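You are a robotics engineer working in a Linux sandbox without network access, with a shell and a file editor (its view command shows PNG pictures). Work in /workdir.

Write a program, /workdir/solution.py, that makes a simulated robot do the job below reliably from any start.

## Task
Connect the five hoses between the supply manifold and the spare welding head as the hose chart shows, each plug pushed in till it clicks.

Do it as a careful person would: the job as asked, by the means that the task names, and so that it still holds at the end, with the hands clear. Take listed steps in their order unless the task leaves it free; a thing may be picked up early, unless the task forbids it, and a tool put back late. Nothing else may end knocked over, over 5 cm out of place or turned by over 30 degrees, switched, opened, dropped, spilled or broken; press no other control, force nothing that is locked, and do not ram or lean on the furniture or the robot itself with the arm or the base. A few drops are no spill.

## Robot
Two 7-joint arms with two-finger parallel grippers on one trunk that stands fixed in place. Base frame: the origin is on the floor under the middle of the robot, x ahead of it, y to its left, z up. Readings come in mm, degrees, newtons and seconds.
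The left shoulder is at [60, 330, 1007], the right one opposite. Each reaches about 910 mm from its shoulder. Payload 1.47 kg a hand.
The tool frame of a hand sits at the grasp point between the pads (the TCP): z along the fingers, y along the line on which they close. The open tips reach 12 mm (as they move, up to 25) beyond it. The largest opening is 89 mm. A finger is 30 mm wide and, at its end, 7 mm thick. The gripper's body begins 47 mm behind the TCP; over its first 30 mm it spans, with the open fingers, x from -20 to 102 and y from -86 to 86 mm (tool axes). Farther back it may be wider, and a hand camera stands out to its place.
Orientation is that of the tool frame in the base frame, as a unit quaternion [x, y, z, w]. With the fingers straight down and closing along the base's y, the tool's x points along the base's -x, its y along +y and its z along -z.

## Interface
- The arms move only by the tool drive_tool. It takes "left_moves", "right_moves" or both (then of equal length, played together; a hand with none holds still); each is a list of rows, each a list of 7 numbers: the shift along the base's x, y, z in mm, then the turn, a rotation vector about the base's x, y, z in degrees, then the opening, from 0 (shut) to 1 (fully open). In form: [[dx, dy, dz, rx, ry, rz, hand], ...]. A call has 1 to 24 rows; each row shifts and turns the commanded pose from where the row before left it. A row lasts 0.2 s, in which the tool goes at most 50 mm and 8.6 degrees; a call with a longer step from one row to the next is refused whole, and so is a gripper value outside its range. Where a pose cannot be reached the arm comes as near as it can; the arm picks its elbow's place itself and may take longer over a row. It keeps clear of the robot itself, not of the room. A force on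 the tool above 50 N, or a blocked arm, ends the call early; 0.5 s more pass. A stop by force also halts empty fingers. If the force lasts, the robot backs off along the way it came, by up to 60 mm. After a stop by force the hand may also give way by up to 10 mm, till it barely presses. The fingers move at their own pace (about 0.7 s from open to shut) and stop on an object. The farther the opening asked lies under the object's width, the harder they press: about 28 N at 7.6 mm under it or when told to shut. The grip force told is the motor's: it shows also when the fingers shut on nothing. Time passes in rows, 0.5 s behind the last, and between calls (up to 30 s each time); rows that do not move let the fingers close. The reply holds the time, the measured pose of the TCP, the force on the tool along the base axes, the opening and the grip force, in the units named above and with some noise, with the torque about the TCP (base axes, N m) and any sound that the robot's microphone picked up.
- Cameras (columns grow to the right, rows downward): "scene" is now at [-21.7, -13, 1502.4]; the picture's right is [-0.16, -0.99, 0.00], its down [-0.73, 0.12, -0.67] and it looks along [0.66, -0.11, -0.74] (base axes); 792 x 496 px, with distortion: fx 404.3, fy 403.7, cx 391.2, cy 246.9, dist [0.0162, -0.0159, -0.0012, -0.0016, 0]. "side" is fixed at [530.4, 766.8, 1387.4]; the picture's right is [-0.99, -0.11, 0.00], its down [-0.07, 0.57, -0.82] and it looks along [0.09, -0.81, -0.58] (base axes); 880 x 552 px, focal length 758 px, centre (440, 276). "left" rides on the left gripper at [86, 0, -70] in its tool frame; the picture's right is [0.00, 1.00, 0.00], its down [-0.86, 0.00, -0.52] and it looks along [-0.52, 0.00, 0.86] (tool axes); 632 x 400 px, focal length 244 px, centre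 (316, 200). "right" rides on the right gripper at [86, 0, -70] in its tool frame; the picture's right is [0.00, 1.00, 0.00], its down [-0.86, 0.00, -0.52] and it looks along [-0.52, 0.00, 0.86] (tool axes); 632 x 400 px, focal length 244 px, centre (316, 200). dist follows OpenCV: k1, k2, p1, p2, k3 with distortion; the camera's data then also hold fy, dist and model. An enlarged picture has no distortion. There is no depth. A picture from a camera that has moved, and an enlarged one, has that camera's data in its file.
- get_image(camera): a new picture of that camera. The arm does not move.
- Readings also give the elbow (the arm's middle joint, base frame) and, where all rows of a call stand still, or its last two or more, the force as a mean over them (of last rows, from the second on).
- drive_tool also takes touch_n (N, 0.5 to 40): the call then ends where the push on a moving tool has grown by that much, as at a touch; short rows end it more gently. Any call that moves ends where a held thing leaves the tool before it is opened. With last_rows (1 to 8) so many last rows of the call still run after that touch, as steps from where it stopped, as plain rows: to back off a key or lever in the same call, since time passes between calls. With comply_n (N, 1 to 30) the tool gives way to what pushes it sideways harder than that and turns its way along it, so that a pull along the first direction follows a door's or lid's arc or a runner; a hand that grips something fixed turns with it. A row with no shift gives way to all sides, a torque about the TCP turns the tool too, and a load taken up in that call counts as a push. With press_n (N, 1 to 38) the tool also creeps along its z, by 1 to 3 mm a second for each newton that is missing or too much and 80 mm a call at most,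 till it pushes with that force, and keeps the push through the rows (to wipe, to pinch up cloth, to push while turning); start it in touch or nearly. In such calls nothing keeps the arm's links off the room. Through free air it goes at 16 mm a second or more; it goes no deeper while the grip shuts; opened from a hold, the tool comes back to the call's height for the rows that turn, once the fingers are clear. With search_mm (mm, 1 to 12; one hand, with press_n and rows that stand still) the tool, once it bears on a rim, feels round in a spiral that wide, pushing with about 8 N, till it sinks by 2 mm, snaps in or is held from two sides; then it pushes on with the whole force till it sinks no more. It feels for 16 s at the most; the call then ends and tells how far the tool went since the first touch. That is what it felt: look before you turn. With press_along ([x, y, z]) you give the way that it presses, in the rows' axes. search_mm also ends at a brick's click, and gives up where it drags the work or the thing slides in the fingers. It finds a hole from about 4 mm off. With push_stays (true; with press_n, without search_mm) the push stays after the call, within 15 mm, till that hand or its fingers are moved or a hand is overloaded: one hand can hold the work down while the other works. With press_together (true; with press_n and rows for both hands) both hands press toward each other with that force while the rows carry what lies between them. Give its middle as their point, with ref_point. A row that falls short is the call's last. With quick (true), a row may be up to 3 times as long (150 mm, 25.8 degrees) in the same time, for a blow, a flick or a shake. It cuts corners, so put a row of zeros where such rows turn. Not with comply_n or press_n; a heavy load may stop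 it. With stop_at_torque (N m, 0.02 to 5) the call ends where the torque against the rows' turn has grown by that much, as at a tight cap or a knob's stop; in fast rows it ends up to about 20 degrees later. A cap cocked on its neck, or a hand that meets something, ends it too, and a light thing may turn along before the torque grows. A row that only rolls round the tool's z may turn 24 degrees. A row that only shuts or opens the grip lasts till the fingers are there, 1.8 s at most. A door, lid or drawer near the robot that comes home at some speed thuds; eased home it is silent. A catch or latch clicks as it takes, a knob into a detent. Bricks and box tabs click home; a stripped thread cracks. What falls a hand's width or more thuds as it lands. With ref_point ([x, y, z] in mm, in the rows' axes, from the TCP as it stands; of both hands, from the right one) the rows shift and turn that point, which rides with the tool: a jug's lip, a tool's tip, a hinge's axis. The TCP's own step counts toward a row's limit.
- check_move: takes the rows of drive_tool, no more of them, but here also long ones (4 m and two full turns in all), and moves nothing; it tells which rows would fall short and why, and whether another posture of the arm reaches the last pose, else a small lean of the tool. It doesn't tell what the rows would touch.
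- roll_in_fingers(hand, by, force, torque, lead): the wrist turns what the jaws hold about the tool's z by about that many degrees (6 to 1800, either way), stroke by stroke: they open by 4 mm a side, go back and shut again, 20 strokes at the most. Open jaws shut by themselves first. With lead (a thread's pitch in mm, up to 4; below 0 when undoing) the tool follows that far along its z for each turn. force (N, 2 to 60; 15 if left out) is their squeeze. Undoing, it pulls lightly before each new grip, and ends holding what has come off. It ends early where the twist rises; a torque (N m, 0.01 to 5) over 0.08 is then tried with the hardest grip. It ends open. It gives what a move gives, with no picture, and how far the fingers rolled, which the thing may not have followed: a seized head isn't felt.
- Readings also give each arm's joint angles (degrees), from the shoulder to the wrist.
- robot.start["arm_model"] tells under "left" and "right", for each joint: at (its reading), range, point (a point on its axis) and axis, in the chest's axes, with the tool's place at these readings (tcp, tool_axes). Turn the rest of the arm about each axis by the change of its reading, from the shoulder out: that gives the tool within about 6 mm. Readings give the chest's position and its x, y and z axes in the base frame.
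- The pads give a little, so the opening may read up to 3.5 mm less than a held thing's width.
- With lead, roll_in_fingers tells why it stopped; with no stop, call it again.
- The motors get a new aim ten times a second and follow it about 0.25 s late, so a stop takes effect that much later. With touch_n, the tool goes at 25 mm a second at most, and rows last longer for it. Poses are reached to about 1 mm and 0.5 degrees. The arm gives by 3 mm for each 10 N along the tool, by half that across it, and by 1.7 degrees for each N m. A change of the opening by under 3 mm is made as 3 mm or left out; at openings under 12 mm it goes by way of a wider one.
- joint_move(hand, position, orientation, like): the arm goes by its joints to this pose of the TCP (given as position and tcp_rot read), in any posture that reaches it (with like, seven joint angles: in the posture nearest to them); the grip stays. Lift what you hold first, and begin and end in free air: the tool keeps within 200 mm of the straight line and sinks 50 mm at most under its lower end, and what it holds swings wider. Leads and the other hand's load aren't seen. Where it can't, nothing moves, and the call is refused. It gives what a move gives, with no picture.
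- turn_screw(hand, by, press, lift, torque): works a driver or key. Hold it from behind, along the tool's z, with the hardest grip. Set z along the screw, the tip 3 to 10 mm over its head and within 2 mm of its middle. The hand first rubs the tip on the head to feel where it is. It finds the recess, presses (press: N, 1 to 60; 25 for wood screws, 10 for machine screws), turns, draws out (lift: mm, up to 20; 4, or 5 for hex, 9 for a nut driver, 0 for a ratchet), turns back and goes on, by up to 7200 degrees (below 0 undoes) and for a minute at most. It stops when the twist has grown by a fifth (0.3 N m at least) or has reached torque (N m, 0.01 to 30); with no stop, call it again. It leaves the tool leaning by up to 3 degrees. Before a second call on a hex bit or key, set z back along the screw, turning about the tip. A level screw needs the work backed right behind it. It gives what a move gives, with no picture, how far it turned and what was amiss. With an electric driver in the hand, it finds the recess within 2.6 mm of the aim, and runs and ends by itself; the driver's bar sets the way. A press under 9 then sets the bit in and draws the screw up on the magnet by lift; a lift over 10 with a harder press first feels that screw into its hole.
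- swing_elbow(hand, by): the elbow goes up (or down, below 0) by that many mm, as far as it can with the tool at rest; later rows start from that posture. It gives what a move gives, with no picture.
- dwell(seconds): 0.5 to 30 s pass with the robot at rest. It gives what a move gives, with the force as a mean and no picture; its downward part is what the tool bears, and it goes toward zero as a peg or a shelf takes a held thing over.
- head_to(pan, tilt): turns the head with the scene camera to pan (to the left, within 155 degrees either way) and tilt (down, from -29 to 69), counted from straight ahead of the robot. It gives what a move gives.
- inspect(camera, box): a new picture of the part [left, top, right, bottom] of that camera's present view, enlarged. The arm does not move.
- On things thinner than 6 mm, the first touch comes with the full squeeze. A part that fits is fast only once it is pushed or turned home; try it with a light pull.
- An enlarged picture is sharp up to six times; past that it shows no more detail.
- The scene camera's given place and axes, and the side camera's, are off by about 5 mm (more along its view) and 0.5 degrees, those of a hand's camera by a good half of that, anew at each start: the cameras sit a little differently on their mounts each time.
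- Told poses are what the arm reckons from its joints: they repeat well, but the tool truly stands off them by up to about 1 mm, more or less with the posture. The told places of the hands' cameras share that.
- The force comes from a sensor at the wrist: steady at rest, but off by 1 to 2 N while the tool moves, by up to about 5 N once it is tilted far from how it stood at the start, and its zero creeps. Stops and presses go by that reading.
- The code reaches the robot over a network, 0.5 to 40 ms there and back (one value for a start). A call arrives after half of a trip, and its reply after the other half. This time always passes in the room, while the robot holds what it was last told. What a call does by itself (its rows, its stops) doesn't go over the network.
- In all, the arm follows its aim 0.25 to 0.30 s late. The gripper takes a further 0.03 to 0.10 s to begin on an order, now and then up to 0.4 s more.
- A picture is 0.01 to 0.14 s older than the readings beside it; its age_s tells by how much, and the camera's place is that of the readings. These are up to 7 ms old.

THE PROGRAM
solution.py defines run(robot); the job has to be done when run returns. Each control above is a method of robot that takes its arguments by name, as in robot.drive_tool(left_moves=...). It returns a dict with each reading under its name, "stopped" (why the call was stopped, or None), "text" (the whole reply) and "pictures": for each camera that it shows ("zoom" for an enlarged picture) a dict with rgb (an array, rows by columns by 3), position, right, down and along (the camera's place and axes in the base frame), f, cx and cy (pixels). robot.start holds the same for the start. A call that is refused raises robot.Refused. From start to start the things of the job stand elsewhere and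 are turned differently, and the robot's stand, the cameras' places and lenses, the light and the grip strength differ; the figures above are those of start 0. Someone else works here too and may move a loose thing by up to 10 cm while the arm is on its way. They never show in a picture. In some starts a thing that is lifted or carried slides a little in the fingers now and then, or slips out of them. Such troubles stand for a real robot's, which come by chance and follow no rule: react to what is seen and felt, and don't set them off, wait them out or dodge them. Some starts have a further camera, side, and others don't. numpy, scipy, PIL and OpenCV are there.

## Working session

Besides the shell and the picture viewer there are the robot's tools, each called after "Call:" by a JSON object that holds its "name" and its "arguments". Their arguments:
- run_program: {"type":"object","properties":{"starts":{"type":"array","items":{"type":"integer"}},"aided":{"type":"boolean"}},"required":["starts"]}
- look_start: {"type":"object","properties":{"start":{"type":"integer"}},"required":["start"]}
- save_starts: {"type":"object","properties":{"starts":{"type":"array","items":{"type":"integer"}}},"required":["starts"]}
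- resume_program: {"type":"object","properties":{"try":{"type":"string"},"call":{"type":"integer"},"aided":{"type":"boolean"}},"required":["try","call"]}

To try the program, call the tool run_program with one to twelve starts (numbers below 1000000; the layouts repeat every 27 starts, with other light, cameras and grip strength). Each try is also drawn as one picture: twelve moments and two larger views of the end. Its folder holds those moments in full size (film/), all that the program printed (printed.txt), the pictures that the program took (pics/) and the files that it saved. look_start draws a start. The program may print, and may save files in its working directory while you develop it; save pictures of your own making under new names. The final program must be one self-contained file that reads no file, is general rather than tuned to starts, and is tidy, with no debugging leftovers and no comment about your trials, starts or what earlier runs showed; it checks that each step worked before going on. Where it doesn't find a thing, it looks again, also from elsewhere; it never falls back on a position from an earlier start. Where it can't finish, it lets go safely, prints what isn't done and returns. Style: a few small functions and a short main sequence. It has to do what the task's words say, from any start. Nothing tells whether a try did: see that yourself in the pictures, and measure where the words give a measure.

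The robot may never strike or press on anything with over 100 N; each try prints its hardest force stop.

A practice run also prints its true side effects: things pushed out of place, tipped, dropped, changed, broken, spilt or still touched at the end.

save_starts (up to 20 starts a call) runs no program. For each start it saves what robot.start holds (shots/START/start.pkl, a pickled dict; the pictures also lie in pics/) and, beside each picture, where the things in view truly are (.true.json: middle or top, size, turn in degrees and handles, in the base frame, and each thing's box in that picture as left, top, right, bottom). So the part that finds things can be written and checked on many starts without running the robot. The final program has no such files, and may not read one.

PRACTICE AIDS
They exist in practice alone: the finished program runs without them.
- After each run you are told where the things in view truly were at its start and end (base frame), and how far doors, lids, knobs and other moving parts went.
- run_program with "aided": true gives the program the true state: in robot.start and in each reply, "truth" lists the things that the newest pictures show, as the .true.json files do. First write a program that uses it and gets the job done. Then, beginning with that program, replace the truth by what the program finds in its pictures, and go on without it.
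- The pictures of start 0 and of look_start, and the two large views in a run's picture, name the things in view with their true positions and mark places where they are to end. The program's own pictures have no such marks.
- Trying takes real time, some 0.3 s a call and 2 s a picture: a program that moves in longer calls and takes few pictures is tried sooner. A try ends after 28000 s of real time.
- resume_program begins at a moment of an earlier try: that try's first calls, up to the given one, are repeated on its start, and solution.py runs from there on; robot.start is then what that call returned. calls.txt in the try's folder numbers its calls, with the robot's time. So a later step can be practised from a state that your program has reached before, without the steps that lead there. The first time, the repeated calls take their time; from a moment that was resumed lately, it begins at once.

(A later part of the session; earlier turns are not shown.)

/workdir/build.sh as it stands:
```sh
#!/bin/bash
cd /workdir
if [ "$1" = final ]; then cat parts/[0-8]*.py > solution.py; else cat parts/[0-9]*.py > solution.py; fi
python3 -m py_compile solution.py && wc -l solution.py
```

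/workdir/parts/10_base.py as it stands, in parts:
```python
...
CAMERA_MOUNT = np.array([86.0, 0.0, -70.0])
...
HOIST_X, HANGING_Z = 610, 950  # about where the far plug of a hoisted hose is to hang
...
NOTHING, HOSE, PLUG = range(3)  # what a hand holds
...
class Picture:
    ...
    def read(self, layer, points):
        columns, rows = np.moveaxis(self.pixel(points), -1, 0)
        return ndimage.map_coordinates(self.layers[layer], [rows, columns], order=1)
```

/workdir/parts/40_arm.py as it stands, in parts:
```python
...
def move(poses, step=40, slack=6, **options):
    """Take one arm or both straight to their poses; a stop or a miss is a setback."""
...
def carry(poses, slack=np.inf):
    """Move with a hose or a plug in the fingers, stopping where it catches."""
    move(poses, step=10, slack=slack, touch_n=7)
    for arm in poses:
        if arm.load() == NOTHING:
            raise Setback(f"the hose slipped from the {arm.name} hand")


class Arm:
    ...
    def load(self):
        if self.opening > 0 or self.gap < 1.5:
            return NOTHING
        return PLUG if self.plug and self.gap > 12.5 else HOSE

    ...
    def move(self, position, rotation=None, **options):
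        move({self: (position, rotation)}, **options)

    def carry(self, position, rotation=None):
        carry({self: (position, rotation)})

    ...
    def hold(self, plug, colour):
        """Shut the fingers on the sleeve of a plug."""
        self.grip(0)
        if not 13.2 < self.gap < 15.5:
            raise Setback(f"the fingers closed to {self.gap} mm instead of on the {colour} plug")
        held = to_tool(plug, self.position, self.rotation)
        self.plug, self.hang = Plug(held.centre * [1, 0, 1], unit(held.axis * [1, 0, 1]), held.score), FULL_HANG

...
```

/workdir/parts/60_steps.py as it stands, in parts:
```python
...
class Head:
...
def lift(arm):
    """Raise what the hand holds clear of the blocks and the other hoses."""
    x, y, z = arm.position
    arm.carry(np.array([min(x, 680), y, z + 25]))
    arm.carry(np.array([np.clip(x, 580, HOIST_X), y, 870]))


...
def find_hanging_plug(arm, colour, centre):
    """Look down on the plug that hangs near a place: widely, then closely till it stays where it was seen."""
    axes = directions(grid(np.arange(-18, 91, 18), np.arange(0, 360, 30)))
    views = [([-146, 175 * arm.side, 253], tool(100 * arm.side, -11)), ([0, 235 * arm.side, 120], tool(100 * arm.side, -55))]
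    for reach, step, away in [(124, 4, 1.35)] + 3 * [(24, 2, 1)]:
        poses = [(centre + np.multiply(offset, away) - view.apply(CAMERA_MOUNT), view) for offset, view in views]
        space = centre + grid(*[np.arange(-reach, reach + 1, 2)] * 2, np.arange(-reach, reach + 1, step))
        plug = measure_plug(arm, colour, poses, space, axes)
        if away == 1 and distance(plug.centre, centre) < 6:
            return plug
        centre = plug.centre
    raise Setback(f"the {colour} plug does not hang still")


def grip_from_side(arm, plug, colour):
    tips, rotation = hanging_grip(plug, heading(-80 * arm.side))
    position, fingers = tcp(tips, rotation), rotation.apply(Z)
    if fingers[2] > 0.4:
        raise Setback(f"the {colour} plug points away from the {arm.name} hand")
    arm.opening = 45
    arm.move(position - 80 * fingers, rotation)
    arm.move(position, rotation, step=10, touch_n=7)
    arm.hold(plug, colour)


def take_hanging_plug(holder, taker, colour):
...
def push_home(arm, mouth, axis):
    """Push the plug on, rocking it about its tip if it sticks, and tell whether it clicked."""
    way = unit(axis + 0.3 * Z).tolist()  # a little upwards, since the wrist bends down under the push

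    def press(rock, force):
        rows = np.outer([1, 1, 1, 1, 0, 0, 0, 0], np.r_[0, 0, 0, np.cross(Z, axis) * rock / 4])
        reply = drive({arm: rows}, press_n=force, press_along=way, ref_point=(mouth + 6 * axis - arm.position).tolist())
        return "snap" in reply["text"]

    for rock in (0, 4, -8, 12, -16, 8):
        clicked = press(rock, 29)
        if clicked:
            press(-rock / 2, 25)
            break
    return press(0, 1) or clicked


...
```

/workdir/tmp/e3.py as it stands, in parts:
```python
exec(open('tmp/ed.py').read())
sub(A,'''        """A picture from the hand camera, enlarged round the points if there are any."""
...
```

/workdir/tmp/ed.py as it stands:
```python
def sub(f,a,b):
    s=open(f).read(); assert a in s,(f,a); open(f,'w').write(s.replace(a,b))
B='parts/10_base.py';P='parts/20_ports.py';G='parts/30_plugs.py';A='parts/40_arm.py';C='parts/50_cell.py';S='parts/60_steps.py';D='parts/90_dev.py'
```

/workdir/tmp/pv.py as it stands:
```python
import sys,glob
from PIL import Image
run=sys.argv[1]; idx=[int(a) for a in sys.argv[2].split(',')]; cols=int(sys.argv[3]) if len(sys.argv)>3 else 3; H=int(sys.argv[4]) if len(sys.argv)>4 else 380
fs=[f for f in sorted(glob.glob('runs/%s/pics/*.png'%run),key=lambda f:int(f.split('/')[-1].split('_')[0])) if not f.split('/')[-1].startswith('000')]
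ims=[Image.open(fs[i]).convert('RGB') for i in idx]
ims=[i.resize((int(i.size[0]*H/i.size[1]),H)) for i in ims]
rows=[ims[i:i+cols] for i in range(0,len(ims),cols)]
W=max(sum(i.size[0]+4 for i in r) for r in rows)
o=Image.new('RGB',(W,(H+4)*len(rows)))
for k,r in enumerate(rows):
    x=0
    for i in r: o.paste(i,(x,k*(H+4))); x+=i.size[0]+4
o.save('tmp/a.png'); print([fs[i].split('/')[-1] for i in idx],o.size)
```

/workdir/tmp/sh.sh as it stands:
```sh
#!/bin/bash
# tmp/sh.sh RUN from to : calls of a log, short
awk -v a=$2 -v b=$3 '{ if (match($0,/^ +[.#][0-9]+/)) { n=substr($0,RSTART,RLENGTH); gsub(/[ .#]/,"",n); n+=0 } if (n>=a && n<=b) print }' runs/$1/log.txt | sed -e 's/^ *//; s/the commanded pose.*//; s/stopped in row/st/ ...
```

```bash
cd /workdir && W=200 tmp/sh.sh 034_start85 46 168 q | grep -E "inspect|RAISE|fit_sleeve|Spot|T7" | cut -c1-170
```

```text
.46 inspect scene p13 
#46 t73 best_spot -> Spot(13.9 blue left->HOSE [660. 16.] az8 tilt8 None) hang518 covered ['green']
#49 t79 confirm_spot -> Spot(16.8 blue left->HOSE [650. 20.] az15 tilt8 None) hang515 
.51 t83 l n3 d[ 0.2 0.5 -57.8] T7 -> [647,21,812.3] F[0,0,0.2] gap24.4 q[8,46,29,83,-32,52,62] 
.55 t91 l n3 d[ 0. 0. 25.] T7 -> [646.5,19.7,791.9] F[0.2,-0.1,0.1] gap4.4 q[9,48,27,83,-32,49,62] 
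.56 t95 l n9 d[-36.5 -0.5 78.1] T7 -> [609.4,18.9,869.7] F[0,-0.2,-0.5] gap4.4 q[6,36,31,91,-27,54,62] 
.57 t105 l n24 d[ 0.6 0. 230.3] T7 -> [609.6,18.6,1100.9] F[-0.1,0.2,-0.6] gap4.4 q[-30,8,60,107,9,31,-24] 
.59 t116 l n24 d[ 0.3 13.9 236.1] T7 -> [609.8,33.2,1335.4] F[-0.2,0.2,-1] gap4.4 q[-38,-6,58,90,42,39,-42] 
.60 t121 l n13 d[ 0.1 7.5 127.9] T7 -> [610,40.7,1462.8] F[0,0.3,-0.6] gap4.4 q[-34,2,59,73,33,37,-35] 
.64 inspect right p15 [('b',[620,-18,1500],67),('b',[664,12,1116],71)]
.67 inspect right p16 [('b',[620,-18,1500],67),('b',[665,12,1116],71)]
#67 t134 RAISE the right hand does not see the blue plug
.69 t139 l n1 d[ 0. -0.7 2. ] T7 -> [609.3,39.6,1465.5] F[-0.2,0.2,-0.4] gap4.4 q[-34,3,59,73,32,37,-34] 
.73 inspect right p17 [('b',[616,-20,1502],67),('b',[663,8,1119],71)]
.76 inspect right p18 [('b',[616,-20,1502],67),('b',[662,9,1118],71)]
#76 t152 RAISE the right hand does not see the blue plug
.78 t162 l n14 d[ 0.7 0.4 -130.7] T7 -> [611,40.8,1334.8] F[0.1,0,-0.3] gap4.4 q[-47,-21,68,104,38,10,-19] 
.82 inspect right p19 [('b',[643,-11,1372],67),('b',[672,35,988],71)]
.85 inspect right p20 [('b',[644,-10,1372],67),('b',[673,36,988],71)]
#85 t175 fit_sleeve -> Plug([666.2 37.4 988.1] yaw-44.6 pitch-11 0.75) ERR [-2.6 -2.7 -1.1] tilt 71
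.88 inspect right p21 [('b',[644,-10,1372],67),('b',[673,36,988],71)]
.91 inspect right p22 [('b',[644,-10,1372],67),('b',[673,36,988],71)]
#91 t182 fit_sleeve -> Plug([666.2 37.9 988.5] yaw-40.8 pitch-15.5 1.00) ERR [-2.5 -1.9 -1.1] tilt 71
.93 t189 r n9 d[ 59.8 51. -16.2] T7 -> [646.9,31.6,994] F[-1.2,-0.3,1.2] gap44.4 q[-26,75,87,118,19,-50,17] 
.95 t200 l n24 d[ -0.7 41.8 -236.3] T7 -> [610.9,81.1,1100.3] F[-0.2,-0.1,0.3] gap4.4 q[-79,-48,82,98,41,58,45] 
.95 t200 r n24 d[-25.9 -93. 88.9] T7 -> [620.3,-62.4,1083] F[-0.8,0.5,0.5] gap14.1 q[-8,50,85,64,108,-72,-51] 
.96 t203 l n10 d[ -0.3 17.4 -98.5] T7 -> [611.2,90.8,1041.4] F[-0.2,0.1,0.3] gap4.4 q[-83,-48,86,101,47,59,56] ['right hand out of reach,approached as far as the arm can:
.96 t203 r n10 d[-10.8 -38.8 37.1] T7 -> [612.5,-83.1,1101.8] F[-0.5,0.1,-0.1] gap14.1 q[12,55,83,30,100,-90,-68] ['right hand out of reach,approached as far as the arm c
.98 t208 l n10 d[-39.9 -4.7 80.5] T7 -> [570.9,85.9,1122.1] F[0.1,-0.1,0] gap24.4 q[-75,-46,75,97,41,69,60] 
.101 t213 r n24 d[ -1.6 27.2 232.5] T7 -> [612.7,-83.5,1102.5] F[-1,0.3,0.9] gap14.1 q[14,56,83,27,99,-91,-69] ['right hand out of reach,approached as far as the arm can:
.102 t219 r n14 d[ -0.9 15.9 135.7] T7 -> [610.8,-67.7,1238.3] F[-1.2,0,0.6] gap14.1 q[-16,47,106,56,106,-70,-94] 
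.106 inspect left p23 [('b',[591,59,787],101),('b',[635,-64,1229],97)]
.109 inspect left p24 [('b',[591,59,787],101),('b',[635,-64,1229],97)]
#109 t232 RAISE the left hand does not see the blue plug
.112 t239 r n24 d[ -0.8 27.7 231.7] T7 -> [610.6,-64.6,1261.1] F[-1,0.4,0.6] gap14.1 q[5,46,100,26,102,-79,-116] ['right hand out of reach,approached as far as the arm ca
.116 inspect left p25 [('b',[580,55,803],101),('b',[635,-60,1253],103)]
.119 inspect left p26 [('b',[580,55,803],101),('b',[635,-60,1253],103)]
#119 t252 RAISE the left hand does not see the blue plug
.121 t257 r n12 d[-0.6 24.6 78.9] T7 -> [610.2,-64.1,1263] F[-1.2,0.2,0.3] gap14.1 q[8,46,99,24,101,-79,-119] ['right hand out of reach,approached as far as the arm can: 
.125 inspect left p27 [('b',[580,55,803],101),('b',[635,-60,1255],105)]
.128 inspect left p28 [('b',[580,55,803],101),('b',[635,-60,1255],105)]
#128 t270 RAISE the left hand does not see the blue plug
.131 t279 r n21 d[ -0.2 24.1 207. ] T7 -> [609.5,-63.8,1263.7] F[-1,0.1,0.6] gap14.1 q[6,46,100,26,100,-79,-118] ['right hand out of reach,approached as far as the arm ca
.135 inspect left p29 [('b',[580,55,803],101),('b',[634,-60,1256],105)]
.138 inspect left p30 [('b',[580,55,803],101),('b',[634,-59,1256],105)]
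#138 t292 RAISE the left hand does not see the blue plug
.140 t297 r n21 d[ 0.5 23.8 206.3] T7 -> [608.6,-64,1263.5] F[-1.3,0.2,0.5] gap14.1 q[8,46,100,23,100,-80,-119] ['right hand out of reach,approached as far as the arm can
.144 inspect left p31 [('b',[580,55,803],101),('b',[633,-60,1256],105)]
.147 inspect left p32 [('b',[580,55,803],101),('b',[633,-60,1256],105)]
#147 t309 RAISE the left hand does not see the blue plug
.150 t316 r n14 d[ 1.4 24. 76.5] T7 -> [607.6,-63.5,1266] F[-1.1,0.1,0.4] gap14.1 q[8,45,100,24,100,-79,-121] ['right hand out of reach,approached as far as the arm can: 
.154 inspect left p33 [('b',[580,55,803],101),('b',[633,-59,1259],107)]
.157 inspect left p34 [('b',[573,51,803],101),('b',[633,-59,1259],107)]
#157 t329 RAISE the left hand does not see the blue plug
.159 t335 r n21 d[ 2.4 23.5 204. ] T7 -> [607.6,-63.2,1265.7] F[-0.8,0.6,0.6] gap14.1 q[8,45,101,24,99,-80,-122] ['right hand out of reach,approached as far as the arm ca
.163 inspect left p35 [('b',[573,51,803],101),('b',[632,-59,1259],107)]
.166 inspect left p36 [('b',[573,51,803],101),('b',[632,-59,1259],107)]
#166 t348 RAISE the left hand does not see the blue plug
#166 t348 RAISE the hanging blue plug cannot be taken
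```

```bash
cd /workdir && W=330 tmp/sh.sh 034_start73 109 119 q; grep -n "117" runs/034_start73/calls.txt | head -5; ls runs/034_start73 runs/034_start73/film; W=220 tmp/sh.sh 034_start73 556 660 | grep -v dwell | cut -c1-200
```

```text
.109 t215 r n13 d[ 0.1 1. -128.4] T7 -> [610,-39.9,1337.1] F[0.3,0.7,-0.6] gap5.3 q[-53,-27,69,103,12,12,13] 
.110 dwell None [('y',[753,49,1262],51),('y',[705,-80,976],28)]
.111 t223 l n15 d[ 171.2 -365.8 258.4] -> [510.7,113,1258.1] F[0.8,-0.1,-0.6] gap88.9 q[-4,16,36,52,-1,108,130] 
.112 dwell None [('y',[746,59,1262],51),('y',[707,-71,976],28)]
.113 inspect left p28 [('y',[745,59,1262],51),('y',[707,-71,976],28)]
.114 t227 l n7 d[198.9 72.2 -96.1] -> [708.3,184.9,1163.7] F[2.1,-0.4,-0.5] gap88.9 q[-26,35,38,61,33,77,100] 
.115 dwell None [('y',[749,54,1262],51),('y',[706,-75,976],28)]
.116 inspect left p29 [('y',[749,55,1262],51),('y',[706,-75,976],28)]
#116 t228 fit_sleeve -> Plug([702.6 -73.5 981.3] yaw5.5 pitch-61.6 0.83) ERR [-0.5 1.8 0. ] tilt 28
.117 t230 l n7 d[-134.7 -179.8 18.5] -> [577.1,7.3,1182] F[0.3,0.2,-0.2] gap88.9 q[16,35,29,37,-8,102,136] ['stops so far: 1,the hardest at 50 N','st 7 (right hand): the force on the tool passed its limit at 50 N (the readings are from after the']
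#117 t230 RAISE the left hand did not arrive (st 7 (right hand): the force
.118 t234 l n15 d[-237.1 472.7 -182. ] -> [339.4,480.3,1000.4] F[0.2,0.6,0] gap88.9 q[-19,-32,-8,140,-4,71,-24] ['stops so far: 1,the hardest at 50 N']
.119 t240 r n13 d[ 0. -0.1 -129.7] T7 -> [610.2,-40.2,1207.4] F[0.4,0.8,-0.7] gap5.3 q[24,-6,4,112,92,17,-96] ['stops so far: 1,the hardest at 50 N']
117:117 230.5 s drive_tool
484:484 1174.0 s drive_tool
485:485 1178.5 s dwell
runs/034_start73:
calls.txt
film
film.png
log.txt
pics
printed.txt
solution.py

runs/034_start73/film:
00_0s.png
01_46s.png
02_94s.png
03_153s.png
04_223s.png
05_365s.png
06_519s.png
07_755s.png
08_888s.png
09_1108s.png
10_1297s.png
11_1605s.png
.556 t1354 l n7 d[146.7 51. -49.7] -> [666.5,133.8,1124.7] F[2.3,0.7,-0.1] gap88.5 ['stops so far: 1,the hardest at 50 N']
.558 inspect left p104 [('w',[647,-14,960],5),('w',[666,34,1510],142)]
#558 t1355 fit_sleeve -> Plug([646.6 -6.6 969.5] yaw-77.3 pitch-70 0.75) ERR [0. 5.4 3.9] tilt 5
.559 t1357 l n7 d[-149.3 -62.2 45.8] -> [518.3,72.9,1170] F[1.3,1.2,0.3] gap88.5 ['stops so far: 1,the hardest at 50 N']
.561 inspect left p105 [('w',[647,-14,960],5),('w',[666,35,1509],141)]
.562 t1360 l n7 d[147.6 51.6 -50.1] -> [665.7,122.2,1119.8] F[2.3,0.7,0.1] gap88.5 ['stops so far: 1,the hardest at 50 N']
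.564 inspect left p106 [('w',[648,-14,960],5),('w',[665,35,1509],141)]
#564 t1361 fit_sleeve -> Plug([646.8 -6.9 969.9] yaw-66 pitch-78.2 0.81) ERR [-0.7 6. 4. ] tilt 5
.565 t1363 l n5 d[ -36.8 -31.5 -140.9] -> [627.7,91.3,978.6] F[2.8,0.4,-1] gap45.2 ['stops so far: 1,the hardest at 50 N']
.566 t1368 l n8 d[ 15.2 -78.4 -1.2] T7 -> [643.4,12.7,978.5] F[2.8,0.4,-0.9] gap45.2 ['stops so far: 1,the hardest at 50 N']
.567 t1369 l n1 d[0. 0. 0.] -> [643.5,12.8,978.5] F[2.7,0.5,-0.9] gap0 ['stops so far: 1,the hardest at 50 N']
#567 t1369 RAISE the fingers closed to 0 mm instead of on the white plug
.568 t1370 l n1 d[0. 0. 0.] -> [643.5,12.8,978.5] F[2.8,0.4,-0.9] gap24.7 ['stops so far: 1,the hardest at 50 N']
.569 t1374 l n10 d[-15.7 88.6 0.8] T7 -> [627.6,101.7,979.2] F[2.8,0.1,-0.8] gap24.7 ['stops so far: 1,the hardest at 50 N']
.570 t1379 l n19 d[-287.6 378.3 20.8] -> [340.6,480.4,1000.5] F[0.7,1.4,0.2] gap88.9 ['stops so far: 1,the hardest at 50 N']
.571 t1380 r n1 d[ 0.4 -2.1 1.7] T7 -> [609.8,-40.3,1399.9] F[0.5,0.5,-0.3] gap5.3 ['stops so far: 1,the hardest at 50 N']
.573 t1388 l n15 d[ 147.1 -322.8 258.7] -> [487.3,158.2,1258.5] F[0.9,1.5,0] gap88.9 ['stops so far: 1,the hardest at 50 N']
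.575 inspect left p107 [('w',[647,-16,962],5),('w',[667,31,1512],141)]
.576 t1391 l n7 d[199.2 72. -96.1] -> [686.2,229,1164.3] F[2.1,0.2,0.1] gap88.9 ['stops so far: 1,the hardest at 50 N']
.578 inspect left p108 [('w',[647,-16,962],5),('w',[667,31,1512],142)]
#578 t1392 fit_sleeve -> Plug([648. -12.7 959.1] yaw-90.9 pitch-43.4 0.90) ERR [ 0.9 -1. -7. ] tilt 5
.579 t1395 l n7 d[-168.1 -163.6 -2.6] -> [519.8,68.5,1160.6] F[0.8,2.3,0.5] gap88.9 ['stops so far: 1,the hardest at 50 N']
.581 inspect left p109 [('w',[649,-16,962],5),('w',[666,29,1513],143)]
.582 t1398 l n7 d[147.3 51.2 -50.2] -> [666.3,116.6,1109.5] F[2.3,0.6,-0.3] gap88.9 ['stops so far: 1,the hardest at 50 N']
.584 inspect left p110 [('w',[649,-15,962],5),('w',[666,29,1513],143)]
#584 t1399 fit_sleeve -> Plug([648.7 -10.6 964.1] yaw-84.4 pitch-56 0.88) ERR [-0. 1.1 -2.9] tilt 5
.585 t1401 l n6 d[ -33.4 -31.6 -135.6] -> [632.1,85.6,973.7] F[2.6,0.2,-0.8] gap45.6 ['stops so far: 1,the hardest at 50 N']
.586 t1405 l n8 d[ 14. -78.6 -0. ] T7 -> [645.1,6.4,973.5] F[2.8,0.5,-0.9] gap45.2 ['stops so far: 1,the hardest at 50 N']
.587 t1406 l n1 d[0. 0. 0.] -> [646.4,7,973.3] F[2.8,0.5,-0.9] gap14.1 ['stops so far: 1,the hardest at 50 N']
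.588 t1416 l n24 d[-21.3 54.4 85.9] T7 -> [624.5,62.3,1060.6] F[1.7,1.2,-0.5] gap13.7 ['stops so far: 1,the hardest at 50 N']
.588 t1416 r n24 d[ 0.1 -34.9 -234.1] T7 -> [610.2,-76.1,1164.5] F[-0.4,0.4,0.4] gap5.3 ['stops so far: 1,the hardest at 50 N']
.589 t1424 l n17 d[-15.1 38.6 60.8] T7 -> [608.7,100.5,1121.6] F[0,1.6,-0.1] gap13.7 ['stops so far: 1,the hardest at 50 N']
.589 t1424 r n17 d[ 0.1 -24.8 -165.8] T7 -> [610.1,-102,997.9] F[-0.5,-0.3,0.1] gap5.3 ['stops so far: 1,the hardest at 50 N']
#590 t1425 SOUND ['heard: thud','stops so far: 1,the hardest at 50 N']
.590 t1425 r n1 d[0. 0. 0.] -> [610.1,-102,998.1] F[-0.3,-0.1,1] gap25.1 ['heard: thud','stops so far: 1,the hardest at 50 N']
.591 t1429 r n9 d[-38.4 0.3 81.4] T7 -> [571.5,-101.5,1078.6] F[-0.1,0.2,0.3] gap25.1 ['stops so far: 1,the hardest at 50 N']
.592 t1432 r n12 d[-231.5 -378.5 -78.6] -> [338.7,-480,1000.1] F[0.1,0.4,0.8] gap88.9 ['stops so far: 1,the hardest at 50 N']
.593 t1433 r n1 d[ 1.3 0. -0.1] -> [341.2,-480,1000.4] F[-0.1,0.2,0.9] gap88.9 ['stops so far: 1,the hardest at 50 N']
.594 t1443 l n24 d[ 0.9 -40.3 232.3] T7 -> [608.8,60.1,1353.7] F[0,1.5,-0.4] gap13.7 ['stops so far: 1,the hardest at 50 N']
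.595 t1448 l n12 d[ 0.4 -20.2 116.1] T7 -> [608.9,40.6,1470.2] F[1.2,0.6,-0.9] gap13.7 ['stops so far: 1,the hardest at 50 N']
.597 t1456 r n15 d[ 87.6 380.6 258.8] -> [428.2,-98.3,1260.5] F[-0.3,0.3,0.1] gap88.9 ['stops so far: 1,the hardest at 50 N']
.599 inspect right p111 [('y',[718,-208,797],92),('w',[627,23,1476],166),('w',[587,26,904],5)]
.600 t1460 r n7 d[199.3 -72.9 -98.1] -> [626.7,-170.4,1162.1] F[0.2,-0.3,0.2] gap88.9 ['stops so far: 1,the hardest at 50 N']
.602 inspect right p112 [('y',[718,-208,797],92),('w',[628,23,1476],166),('w',[587,26,904],5)]
#602 t1461 fit_sleeve -> Plug([589.4 25.3 910.2] yaw-121.4 pitch-83.5 0.85) ERR [ 2. -1.3 0.3] tilt 5
.603 t1466 r n7 d[-166.4 117.1 -51.2] -> [461.3,-54.1,1110.2] F[-0.4,0,1] gap88.9 ['stops so far: 1,the hardest at 50 N']
.605 inspect right p113 [('y',[718,-208,797],92),('w',[628,23,1476],166),('w',[587,26,904],5)]
.606 t1469 r n7 d[146.5 -50.6 -49.8] -> [607.3,-104.9,1061.4] F[0.3,0.4,0.8] gap88.9 ['stops so far: 1,the hardest at 50 N']
.608 inspect right p114 [('y',[718,-208,797],92),('w',[628,23,1476],166),('w',[588,25,904],5)]
#608 t1470 fit_sleeve -> Plug([589.5 25. 910.5] yaw-117.3 pitch-84.7 1.00) ERR [ 1.2 -0.5 0.5] tilt 5
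.609 t1472 r n4 d[ -33.3 37.4 -113.9] -> [573.8,-66.5,947] F[0.1,0.4,0.4] gap45.2 ['stops so far: 1,the hardest at 50 N']
.610 t1476 r n8 d[ 13. 74.5 -23.5] T7 -> [586.9,7.6,924] F[0.4,0.1,0.1] gap45.2 ['stops so far: 1,the hardest at 50 N']
.611 t1477 r n1 d[0. 0. 0.] -> [586.9,7.5,924] F[0.3,0.3,0.4] gap14.1 ['stops so far: 1,the hardest at 50 N']
.612 t1487 l n24 d[ -14. 61.2 -231.6] T7 -> [594.7,103,1239.8] F[0.6,1.4,-0.2] gap13.7 ['stops so far: 1,the hardest at 50 N']
.612 t1487 r n24 d[ -0.9 -123.9 29.4] T7 -> [586.4,-117,952.7] F[-0.1,0.3,0.2] gap14.1 ['stops so far: 1,the hardest at 50 N']
.613 t1497 l n24 d[ -14. 61.2 -231.6] T7 -> [580.3,165.3,1009.8] F[-0.2,1.2,0.1] gap13.7 ['stops so far: 1,the hardest at 50 N']
.613 t1497 r n24 d[ -0.9 -123.9 29.4] T7 -> [586.6,-242.6,981.2] F[-0.1,0.6,0.2] gap14.1 ['stops so far: 1,the hardest at 50 N']
.614 t1499 l n3 d[ -1.7 7.7 -28.9] T7 -> [578.2,172.7,980.9] F[-0.1,1.3,0.2] gap13.7 ['stops so far: 1,the hardest at 50 N']
.614 t1499 r n3 d[ -0.1 -15.5 3.7] T7 -> [586.6,-257.6,985.4] F[-0.4,0.4,0.5] gap14.1 ['stops so far: 1,the hardest at 50 N']
.615 t1506 l n16 d[ 76. -2.3 -132.8] T7 -> [653.4,171.2,847.6] F[-0.2,1.5,0.1] gap13.3 ['stops so far: 1,the hardest at 50 N']
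.615 t1506 r n16 d[ 73.4 1.6 -128.9] T7 -> [660.6,-256.7,855.4] F[-0.4,0.3,0.4] gap14.1 ['stops so far: 1,the hardest at 50 N']
.616 t1508 l n4 d[ 5.8 -0.8 -39.5] T7 -> [659.5,170.6,808.7] F[0,1.5,0.9] gap13.3 ['stops so far: 1,the hardest at 50 N']
.616 t1508 r n4 d[ 4.4 0.7 -38.9] T7 -> [664.5,-255.7,817.2] F[0,0.2,0.6] gap14.1 ['stops so far: 1,the hardest at 50 N']
.618 inspect left p115 [('y',[718,-208,797],92),('w',[683,171,795],125),('w',[682,-256,797],90)]
#618 t1509 fit_sleeve -> Plug([676.9 170.4 797.6] yaw-0.3 pitch0.3 0.83) ERR [-0.1 -0.6 2.7] tilt 125
#618 t1509 recheck_plug -> Plug([ 8.3 0.1 19.1] yaw-0 pitch33.8 0.83) 
.619 t1510 l n3 d[13.8 -0.2 -0.1] -> [673.1,170.1,808.5] F[0.1,1.3,0.1] gap13.3 ['stops so far: 1,the hardest at 50 N']
.620 t1512 l n3 d[4.1 0.3 0.3] -> [677.7,169.5,808.9] F[-0.1,1.4,0.3] gap13.3 ['stops so far: 1,the hardest at 50 N']
.621 t1514 l n14 d[14. -0.1 0. ] T9 -> [682.1,170.2,808.5] F[-0.2,1.4,0.3] gap13.3 ['stops so far: 1,the hardest at 50 N','st 11 (left hand): TOUCH; 
.622 t1532 l n2 d[0. 0. 0.] P12 -> [685.9,172.3,804] F[-12.4,-2,-6] gap13.3 ['the left tool went since the first touch: [3.6,2.1,-4.6]','stops so far: 1,the hardest at 50 N']
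.623 t1534 l n8 d[0. 0. 0.] P29 -> [686.2,172.3,804.1] F[-29.2,-0.6,-4.7] gap13.3 ['stops so far: 1,the hardest at 50 N']
.624 t1536 l n8 d[0. 0. 0.] P29 -> [687,172.2,806.6] F[-28.3,-0.1,-5.7] gap13.3 ['stops so far: 1,the hardest at 50 N']
.625 t1538 l n8 d[0. 0. 0.] P29 -> [686.2,172.2,801.5] F[-29.4,-0.6,-4.9] gap13.3 ['stops so far: 1,the hardest at 50 N']
.626 t1540 l n8 d[0. 0. 0.] P29 -> [701,172.7,820.9] F[-13.8,-0.7,1.4] gap0 ['stops so far: 1,the hardest at 50 N']
.627 t1542 l n8 d[0. 0. 0.] P29 -> [697.4,173.1,813.7] F[-31.3,0.1,4.4] gap0 ['stops so far: 1,the hardest at 50 N']
.628 t1545 l n8 d[0. 0. 0.] P29 -> [699.2,173.6,817.3] F[-32.1,0,5.5] gap0 ['stops so far: 1,the hardest at 50 N']
.629 t1546 l n8 d[0. 0. 0.] P1 -> [698.7,177.4,817.9] F[-0.2,1.6,0.2] gap0 ['stops so far: 1,the hardest at 50 N','st 4 (left hand): the held thing left the tool; 
#629 t1546 push_home -> False 
.630 t1547 l n1 d[0. 0. 0.] -> [698.6,177,817.6] F[0,1.6,0.3] gap24.7 ['stops so far: 1,the hardest at 50 N']
.631 t1551 l n9 d[-49. 1.1 75.5] T7 -> [649.6,178.1,893] F[0,1.6,0.2] gap24.7 ['stops so far: 1,the hardest at 50 N']
.632 t1554 l n12 d[-309.6 301.9 107. ] -> [340.1,479.8,1000.4] F[0.3,1.5,0.2] gap88.9 ['stops so far: 1,the hardest at 50 N']
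.633 t1556 joint_move left ['stops so far: 1,the hardest at 50 N']
.635 inspect right p116 [('w',[682,-256,797],90)]
#635 t1557 fit_sleeve -> Plug([ 676.1 -255.6 796.6] yaw-0.2 pitch0 1.00) ERR [ 0.1 0.4 -0.4] tilt 90
#635 t1557 recheck_plug -> Plug([ 7.1 -0.2 22.2] yaw-0.1 pitch12 1.00) 
.636 t1558 r n3 d[14.7 -0.5 -0.1] -> [678.8,-256.2,816.9] F[-0.5,0.2,0.1] gap14.1 ['stops so far: 1,the hardest at 50 N']
.637 t1560 r n3 d[ 4.5 -0. 0. ] -> [683.7,-256.1,816.9] F[-0.1,0.2,0.5] gap14.1 ['stops so far: 1,the hardest at 50 N']
.638 t1562 r n14 d[14. -0. 0.] T9 -> [686.9,-256.2,816.5] F[-0.3,0.2,1.1] gap14.1 ['stops so far: 1,the hardest at 50 N','st 8 (right hand): TOUCH; 
.639 t1565 r n2 d[0. 0. 0.] P12 -> [695.5,-255.8,819] F[-1.2,1,0.4] gap14.1 ['the right tool went since the first touch: [8.3,0.1,2]','stops so far: 1,the hardest at 50 N','st 2 (right hand): it sank 
.640 t1567 r n8 d[0. 0. 0.] P29 -> [702.5,-255.9,818.3] F[-31.5,-1.3,5.3] gap13.7 ['heard: snap','stops so far: 1,the hardest at 50 N']
.641 t1569 r n8 d[0. 0. 0.] P25 -> [702.4,-255.9,818.2] F[-25.3,-0.9,3.4] gap13.7 ['stops so far: 1,the hardest at 50 N']
.642 t1571 r n8 d[0. 0. 0.] P1 -> [701.6,-255.9,817.1] F[-1.3,0.5,-7.9] gap13.7 ['stops so far: 1,the hardest at 50 N']
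#642 t1571 push_home -> True 
.643 t1573 r n1 d[0. 0. 0.] -> [702.4,-255.9,818.3] F[-0.1,-0.2,0.8] gap24.7 ['stops so far: 1,the hardest at 50 N']
.644 t1577 r n10 d[-14.4 0.2 88.8] T7 -> [688.7,-256.1,909.8] F[-0.1,0.2,0.3] gap24.7 ['stops so far: 1,the hardest at 50 N']
.645 t1580 r n11 d[-348.7 -223.9 90.2] -> [339,-479.8,1000.1] F[-0.5,0.2,0.6] gap88.9 ['stops so far: 1,the hardest at 50 N']
.646 t1583 l n11 d[ 315.8 -261.8 -105.9] -> [655.9,218.2,895.6] F[0,1.8,0.3] gap88.9 ['stops so far: 1,the hardest at 50 N']
.648 inspect left p117 
#648 t1584 seat_gap -> None 
.649 t1587 l n11 d[-315.6 261.9 104.4] -> [339.2,479.9,1000.2] F[0.9,1.5,0.2] gap88.9 ['stops so far: 1,the hardest at 50 N']
.650 inspect scene p118 
.651 inspect scene p119 
#651 t1587 best_spot -> Spot(12 white right->plug [ 706. -256.] az-0 tilt12 Plug([ 710.9 -256.2 797.7] yaw-0.2 pitch-0 1.00)) hang520 covered ['blue','red','green','yellow']
.652 t1592 r n18 d[ 362. 223.7 -111.8] -> [701.4,-257.5,888.1] F[-0.4,0.2,0.7] gap24.7 ['stops so far: 1,the hardest at 50 N']
.653 t1596 r n9 d[ -0.4 1.4 -69.8] T7 -> [701.4,-256.4,818.1] F[0,0.2,0.9] gap24.7 ['stops so far: 1,the hardest at 50 N']
.654 t1597 r n1 d[0. 0. 0.] -> [701.2,-255.9,818.2] F[-0.7,1.6,1.1] gap14.1 ['stops so far: 1,the hardest at 50 N']
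#655 t1600 SOUND ['heard: pop','stops so far: 1,the hardest at 50 N']
.655 t1600 r n12 d[-35. 0.1 0. ] -> [666.3,-255.8,818.5] F[-0.1,0,0.4] gap14.1 ['heard: pop','stops so far: 1,the hardest at 50 N']
.656 t1602 r n3 d[ 0. 0. 25.] T7 -> [666.6,-255.7,842.5] F[-0.2,0.6,0.5] gap14.1 ['stops so far: 1,the hardest at 50 N']
END calls 656 clock 1602.2 real 3152
```

```bash
cd /workdir && python3 tmp/pv.py 034_start73 105,106,109,110 4; cat tmp/airs.py; python3 tmp/airs.py 034 | tail -30
```

```text
['619_zoom.png', '622_zoom.png', '640_zoom.png', '643_zoom.png'] (2416, 384)
# all close-look fits with truth: list of (run, colour, pic indexes, fit, err, truth)
import sys,re,ast;sys.path.insert(0,'/workdir/tmp')
from off import *
def cases(pats):
    out=[]
    for pat in pats:
      for run in sorted(glob.glob('runs/%s_start*'%pat),key=lambda r:int(r.split('start')[1])):
        L=open(run+'/log.txt').read().split('\n');fs=pics(run[5:]);P=[];E={}
        ce=[np.array(re.search(r'\[(.*?)\]',l)[1].split(),float) for l in L if 'camera_error ->' in l]
        for i,l in enumerate(L):
            m=re.search(r'best_spot -> Spot\(\S+ (\w+)',l)
            if m: col=m[1]
            m=re.search(r'inspect (left|right) p(\d+) ?(.*)',l)
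            if m: P.append(int(m[2]));hand=m[1]
            m=re.search(r'#(\d+) .*fit_sleeve -> Plug\(\[(.*?)\] yaw(\S+) pitch(\S+) (\S+)\) ERR \[(.*?)\] tilt (\S+)',l)
            if m:
                c=np.array(m[2].split(),float);ax=directions(np.array([-float(m[4]),float(m[3])]))[0];e=np.array(m[6].split(),float)
                kind='held' if 'recheck_plug' in L[i+1] else 'air' if c[2]>800 else 'table'
                nxt=' '.join(L[i+1:i+5])
                used=kind=='held' or (' n1 d[0. 0. 0.]' in ' '.join(L[i+1:i+6]) and 'inspect' not in nxt)
                out.append(dict(run=run[5:],call=int(m[1]),col=col,kind=kind,used=used,hand=hand,files=[fs[p] for p in (P[-1:] if kind=='held' else P[-2:])],
                    plug=Plug(c,ax,float(m[5])),err=e,true=c+6*ax-e,tilt=float(m[7]),ce=ce[0] if hand=='left' else ce[-1]))
    return out
def pictures(c): return [handpic(f,c['ce'])[0] for f in c['files']]
def crop(p,centre,plugs,half=45,size=300,layer=None):
    q=p.pixel(centre);r=half*p.f/np.linalg.norm(centre-p.origin);k=size/2/r
    M=np.array([[k,0,size/2-k*q[0]],[0,k,size/2-k*q[1]]])
    src=np.ascontiguousarray(np.asarray(p.rgb)[...,::-1]) if layer is None else np.repeat((p.layers[layer]*255).astype(np.uint8)[...,None],3,2)
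    im=cv2.warpAffine(src,M,(size,size),flags=cv2.INTER_LINEAR)
    for pl,col in plugs:
        Q=p.pixel(around(pl.centre,pl.axis,[(14,7),(-14,7),(-14,-7),(14,-7),(14,7),(14,0),(28,0)],p.origin-pl.centre))@M[:,:2].T+M[:,2]
        cv2.polylines(im,[(Q*16).astype(np.int32)],False,col,1,cv2.LINE_AA,4)
    return im
if __name__=='__main__':
    C=cases(sys.argv[1].split(','))
    A=[c for c in C if c['kind']=='air' and c['used']]
    for col in CHART:
        e=np.array([np.linalg.norm(c['err']) for c in A if c['col']==col]);print(col,len(e),np.sort(e)[::-1][:10].round(1))
    bad=[c for c in A if np.linalg.norm(c['err'])>4.5]
    ims=[]
    for c in bad[:9]:
        print(c['run'],c['call'],c['col'],c['err'],c['plug'].score)
        for p in pictures(c): ims.append(crop(p,c['true'],[(c['plug'],(255,0,255))]))
    montage(ims,'tmp/a.png',6)
blue 34 [6.8 5.1 3.4 3.4 3.3 3.1 3.1 2.9 2.9 2.9]
red 23 [7.7 4.  3.2 3.  2.9 2.8 2.4 2.4 1.9 1.8]
green 21 [6.8 4.2 4.1 3.4 3.1 2.9 2.5 2.5 2.4 2.4]
yellow 20 [22.1  3.   2.8  2.8  2.7  2.3  2.3  2.1  2.1  2.1]
white 14 [7.2 3.7 3.1 2.6 2.4 2.  1.7 1.7 1.5 1.4]
034_start56 251 green [-1.9 -5.9  2.8] 0.79
034_start71 301 blue [-1.5 -4.9 -0.2] 0.94
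034_start73 132 yellow [-8.6 17.4 10.6] 0.6
034_start73 564 white [-0.7  6.   4. ] 0.81
034_start85 533 red [-1.4 -6.9 -3.1] 0.77
034_start112 101 blue [ 1.6 -4.1 -5.2] 0.83
```

View /workdir/tmp/a.png

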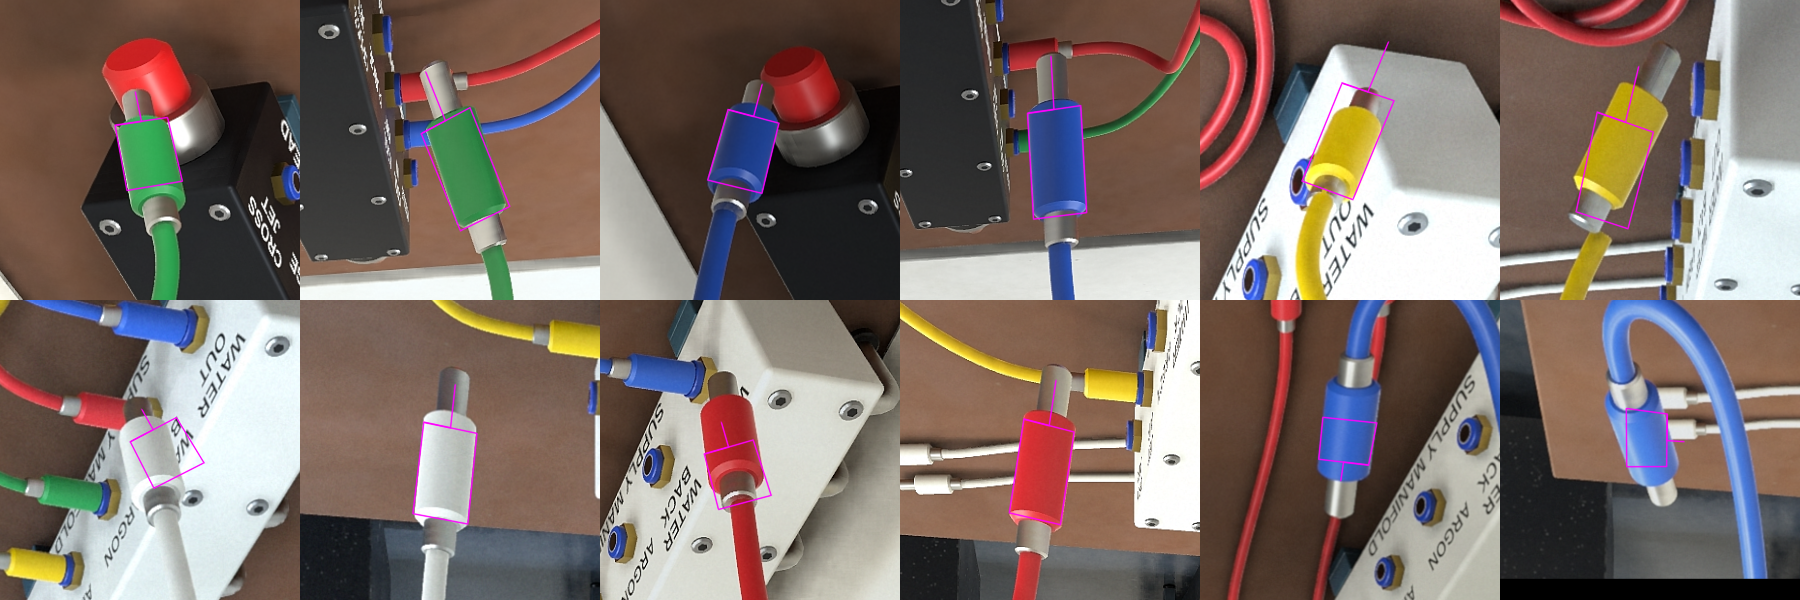

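```bash
cd /workdir && mkdir -p old/parts_v8 && cp parts/* old/parts_v8/ && cat > tmp/e.py <<'E'
exec(open('tmp/ed.py').read())
sub(S,'''    arm.carry(np.array([np.clip(x, 580, HOIST_X), y, 870]))''','''    arm.carry(np.array([np.clip(x, 580, HOIST_X), y, max(z, 870)]))''')
sub(S,'''        poses = [(centre + np.multiply(offset, away) - view.apply(CAMERA_MOUNT), view) for offset, view in views]
''','''        anchor = centre + arm.side * max(0, -10 - arm.side * centre[1]) * Y  # keeps the wrist off the hand above
        poses = [(anchor + np.multiply(offset, away) - view.apply(CAMERA_MOUNT), view) for offset, view in views]
''')
sub(S,'''def grip_from_side(arm, plug, colour):
''','''def grip_from_side(arm, plug, colour):
    """Grip a hanging plug, however it points, and turn the hand back as it came."""
    before = arm.rotation
''')
sub(S,'''    arm.move(position, rotation, step=10, touch_n=7)
    arm.hold(plug, colour)
''','''    arm.move(position, rotation, step=10, touch_n=7)
    arm.hold(plug, colour)
    arm.carry(arm.position + 20 * Z, before)
''')
sub(S,'''        if clicked:
            press(-rock / 2, 25)
            break
    return''','''        if clicked or arm.load() == NOTHING:
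            break
    if clicked:
        press(-rock / 2, 25)
    return''')
E
python3 tmp/e.py && ./build.sh
```

```text
1130 solution.py
```

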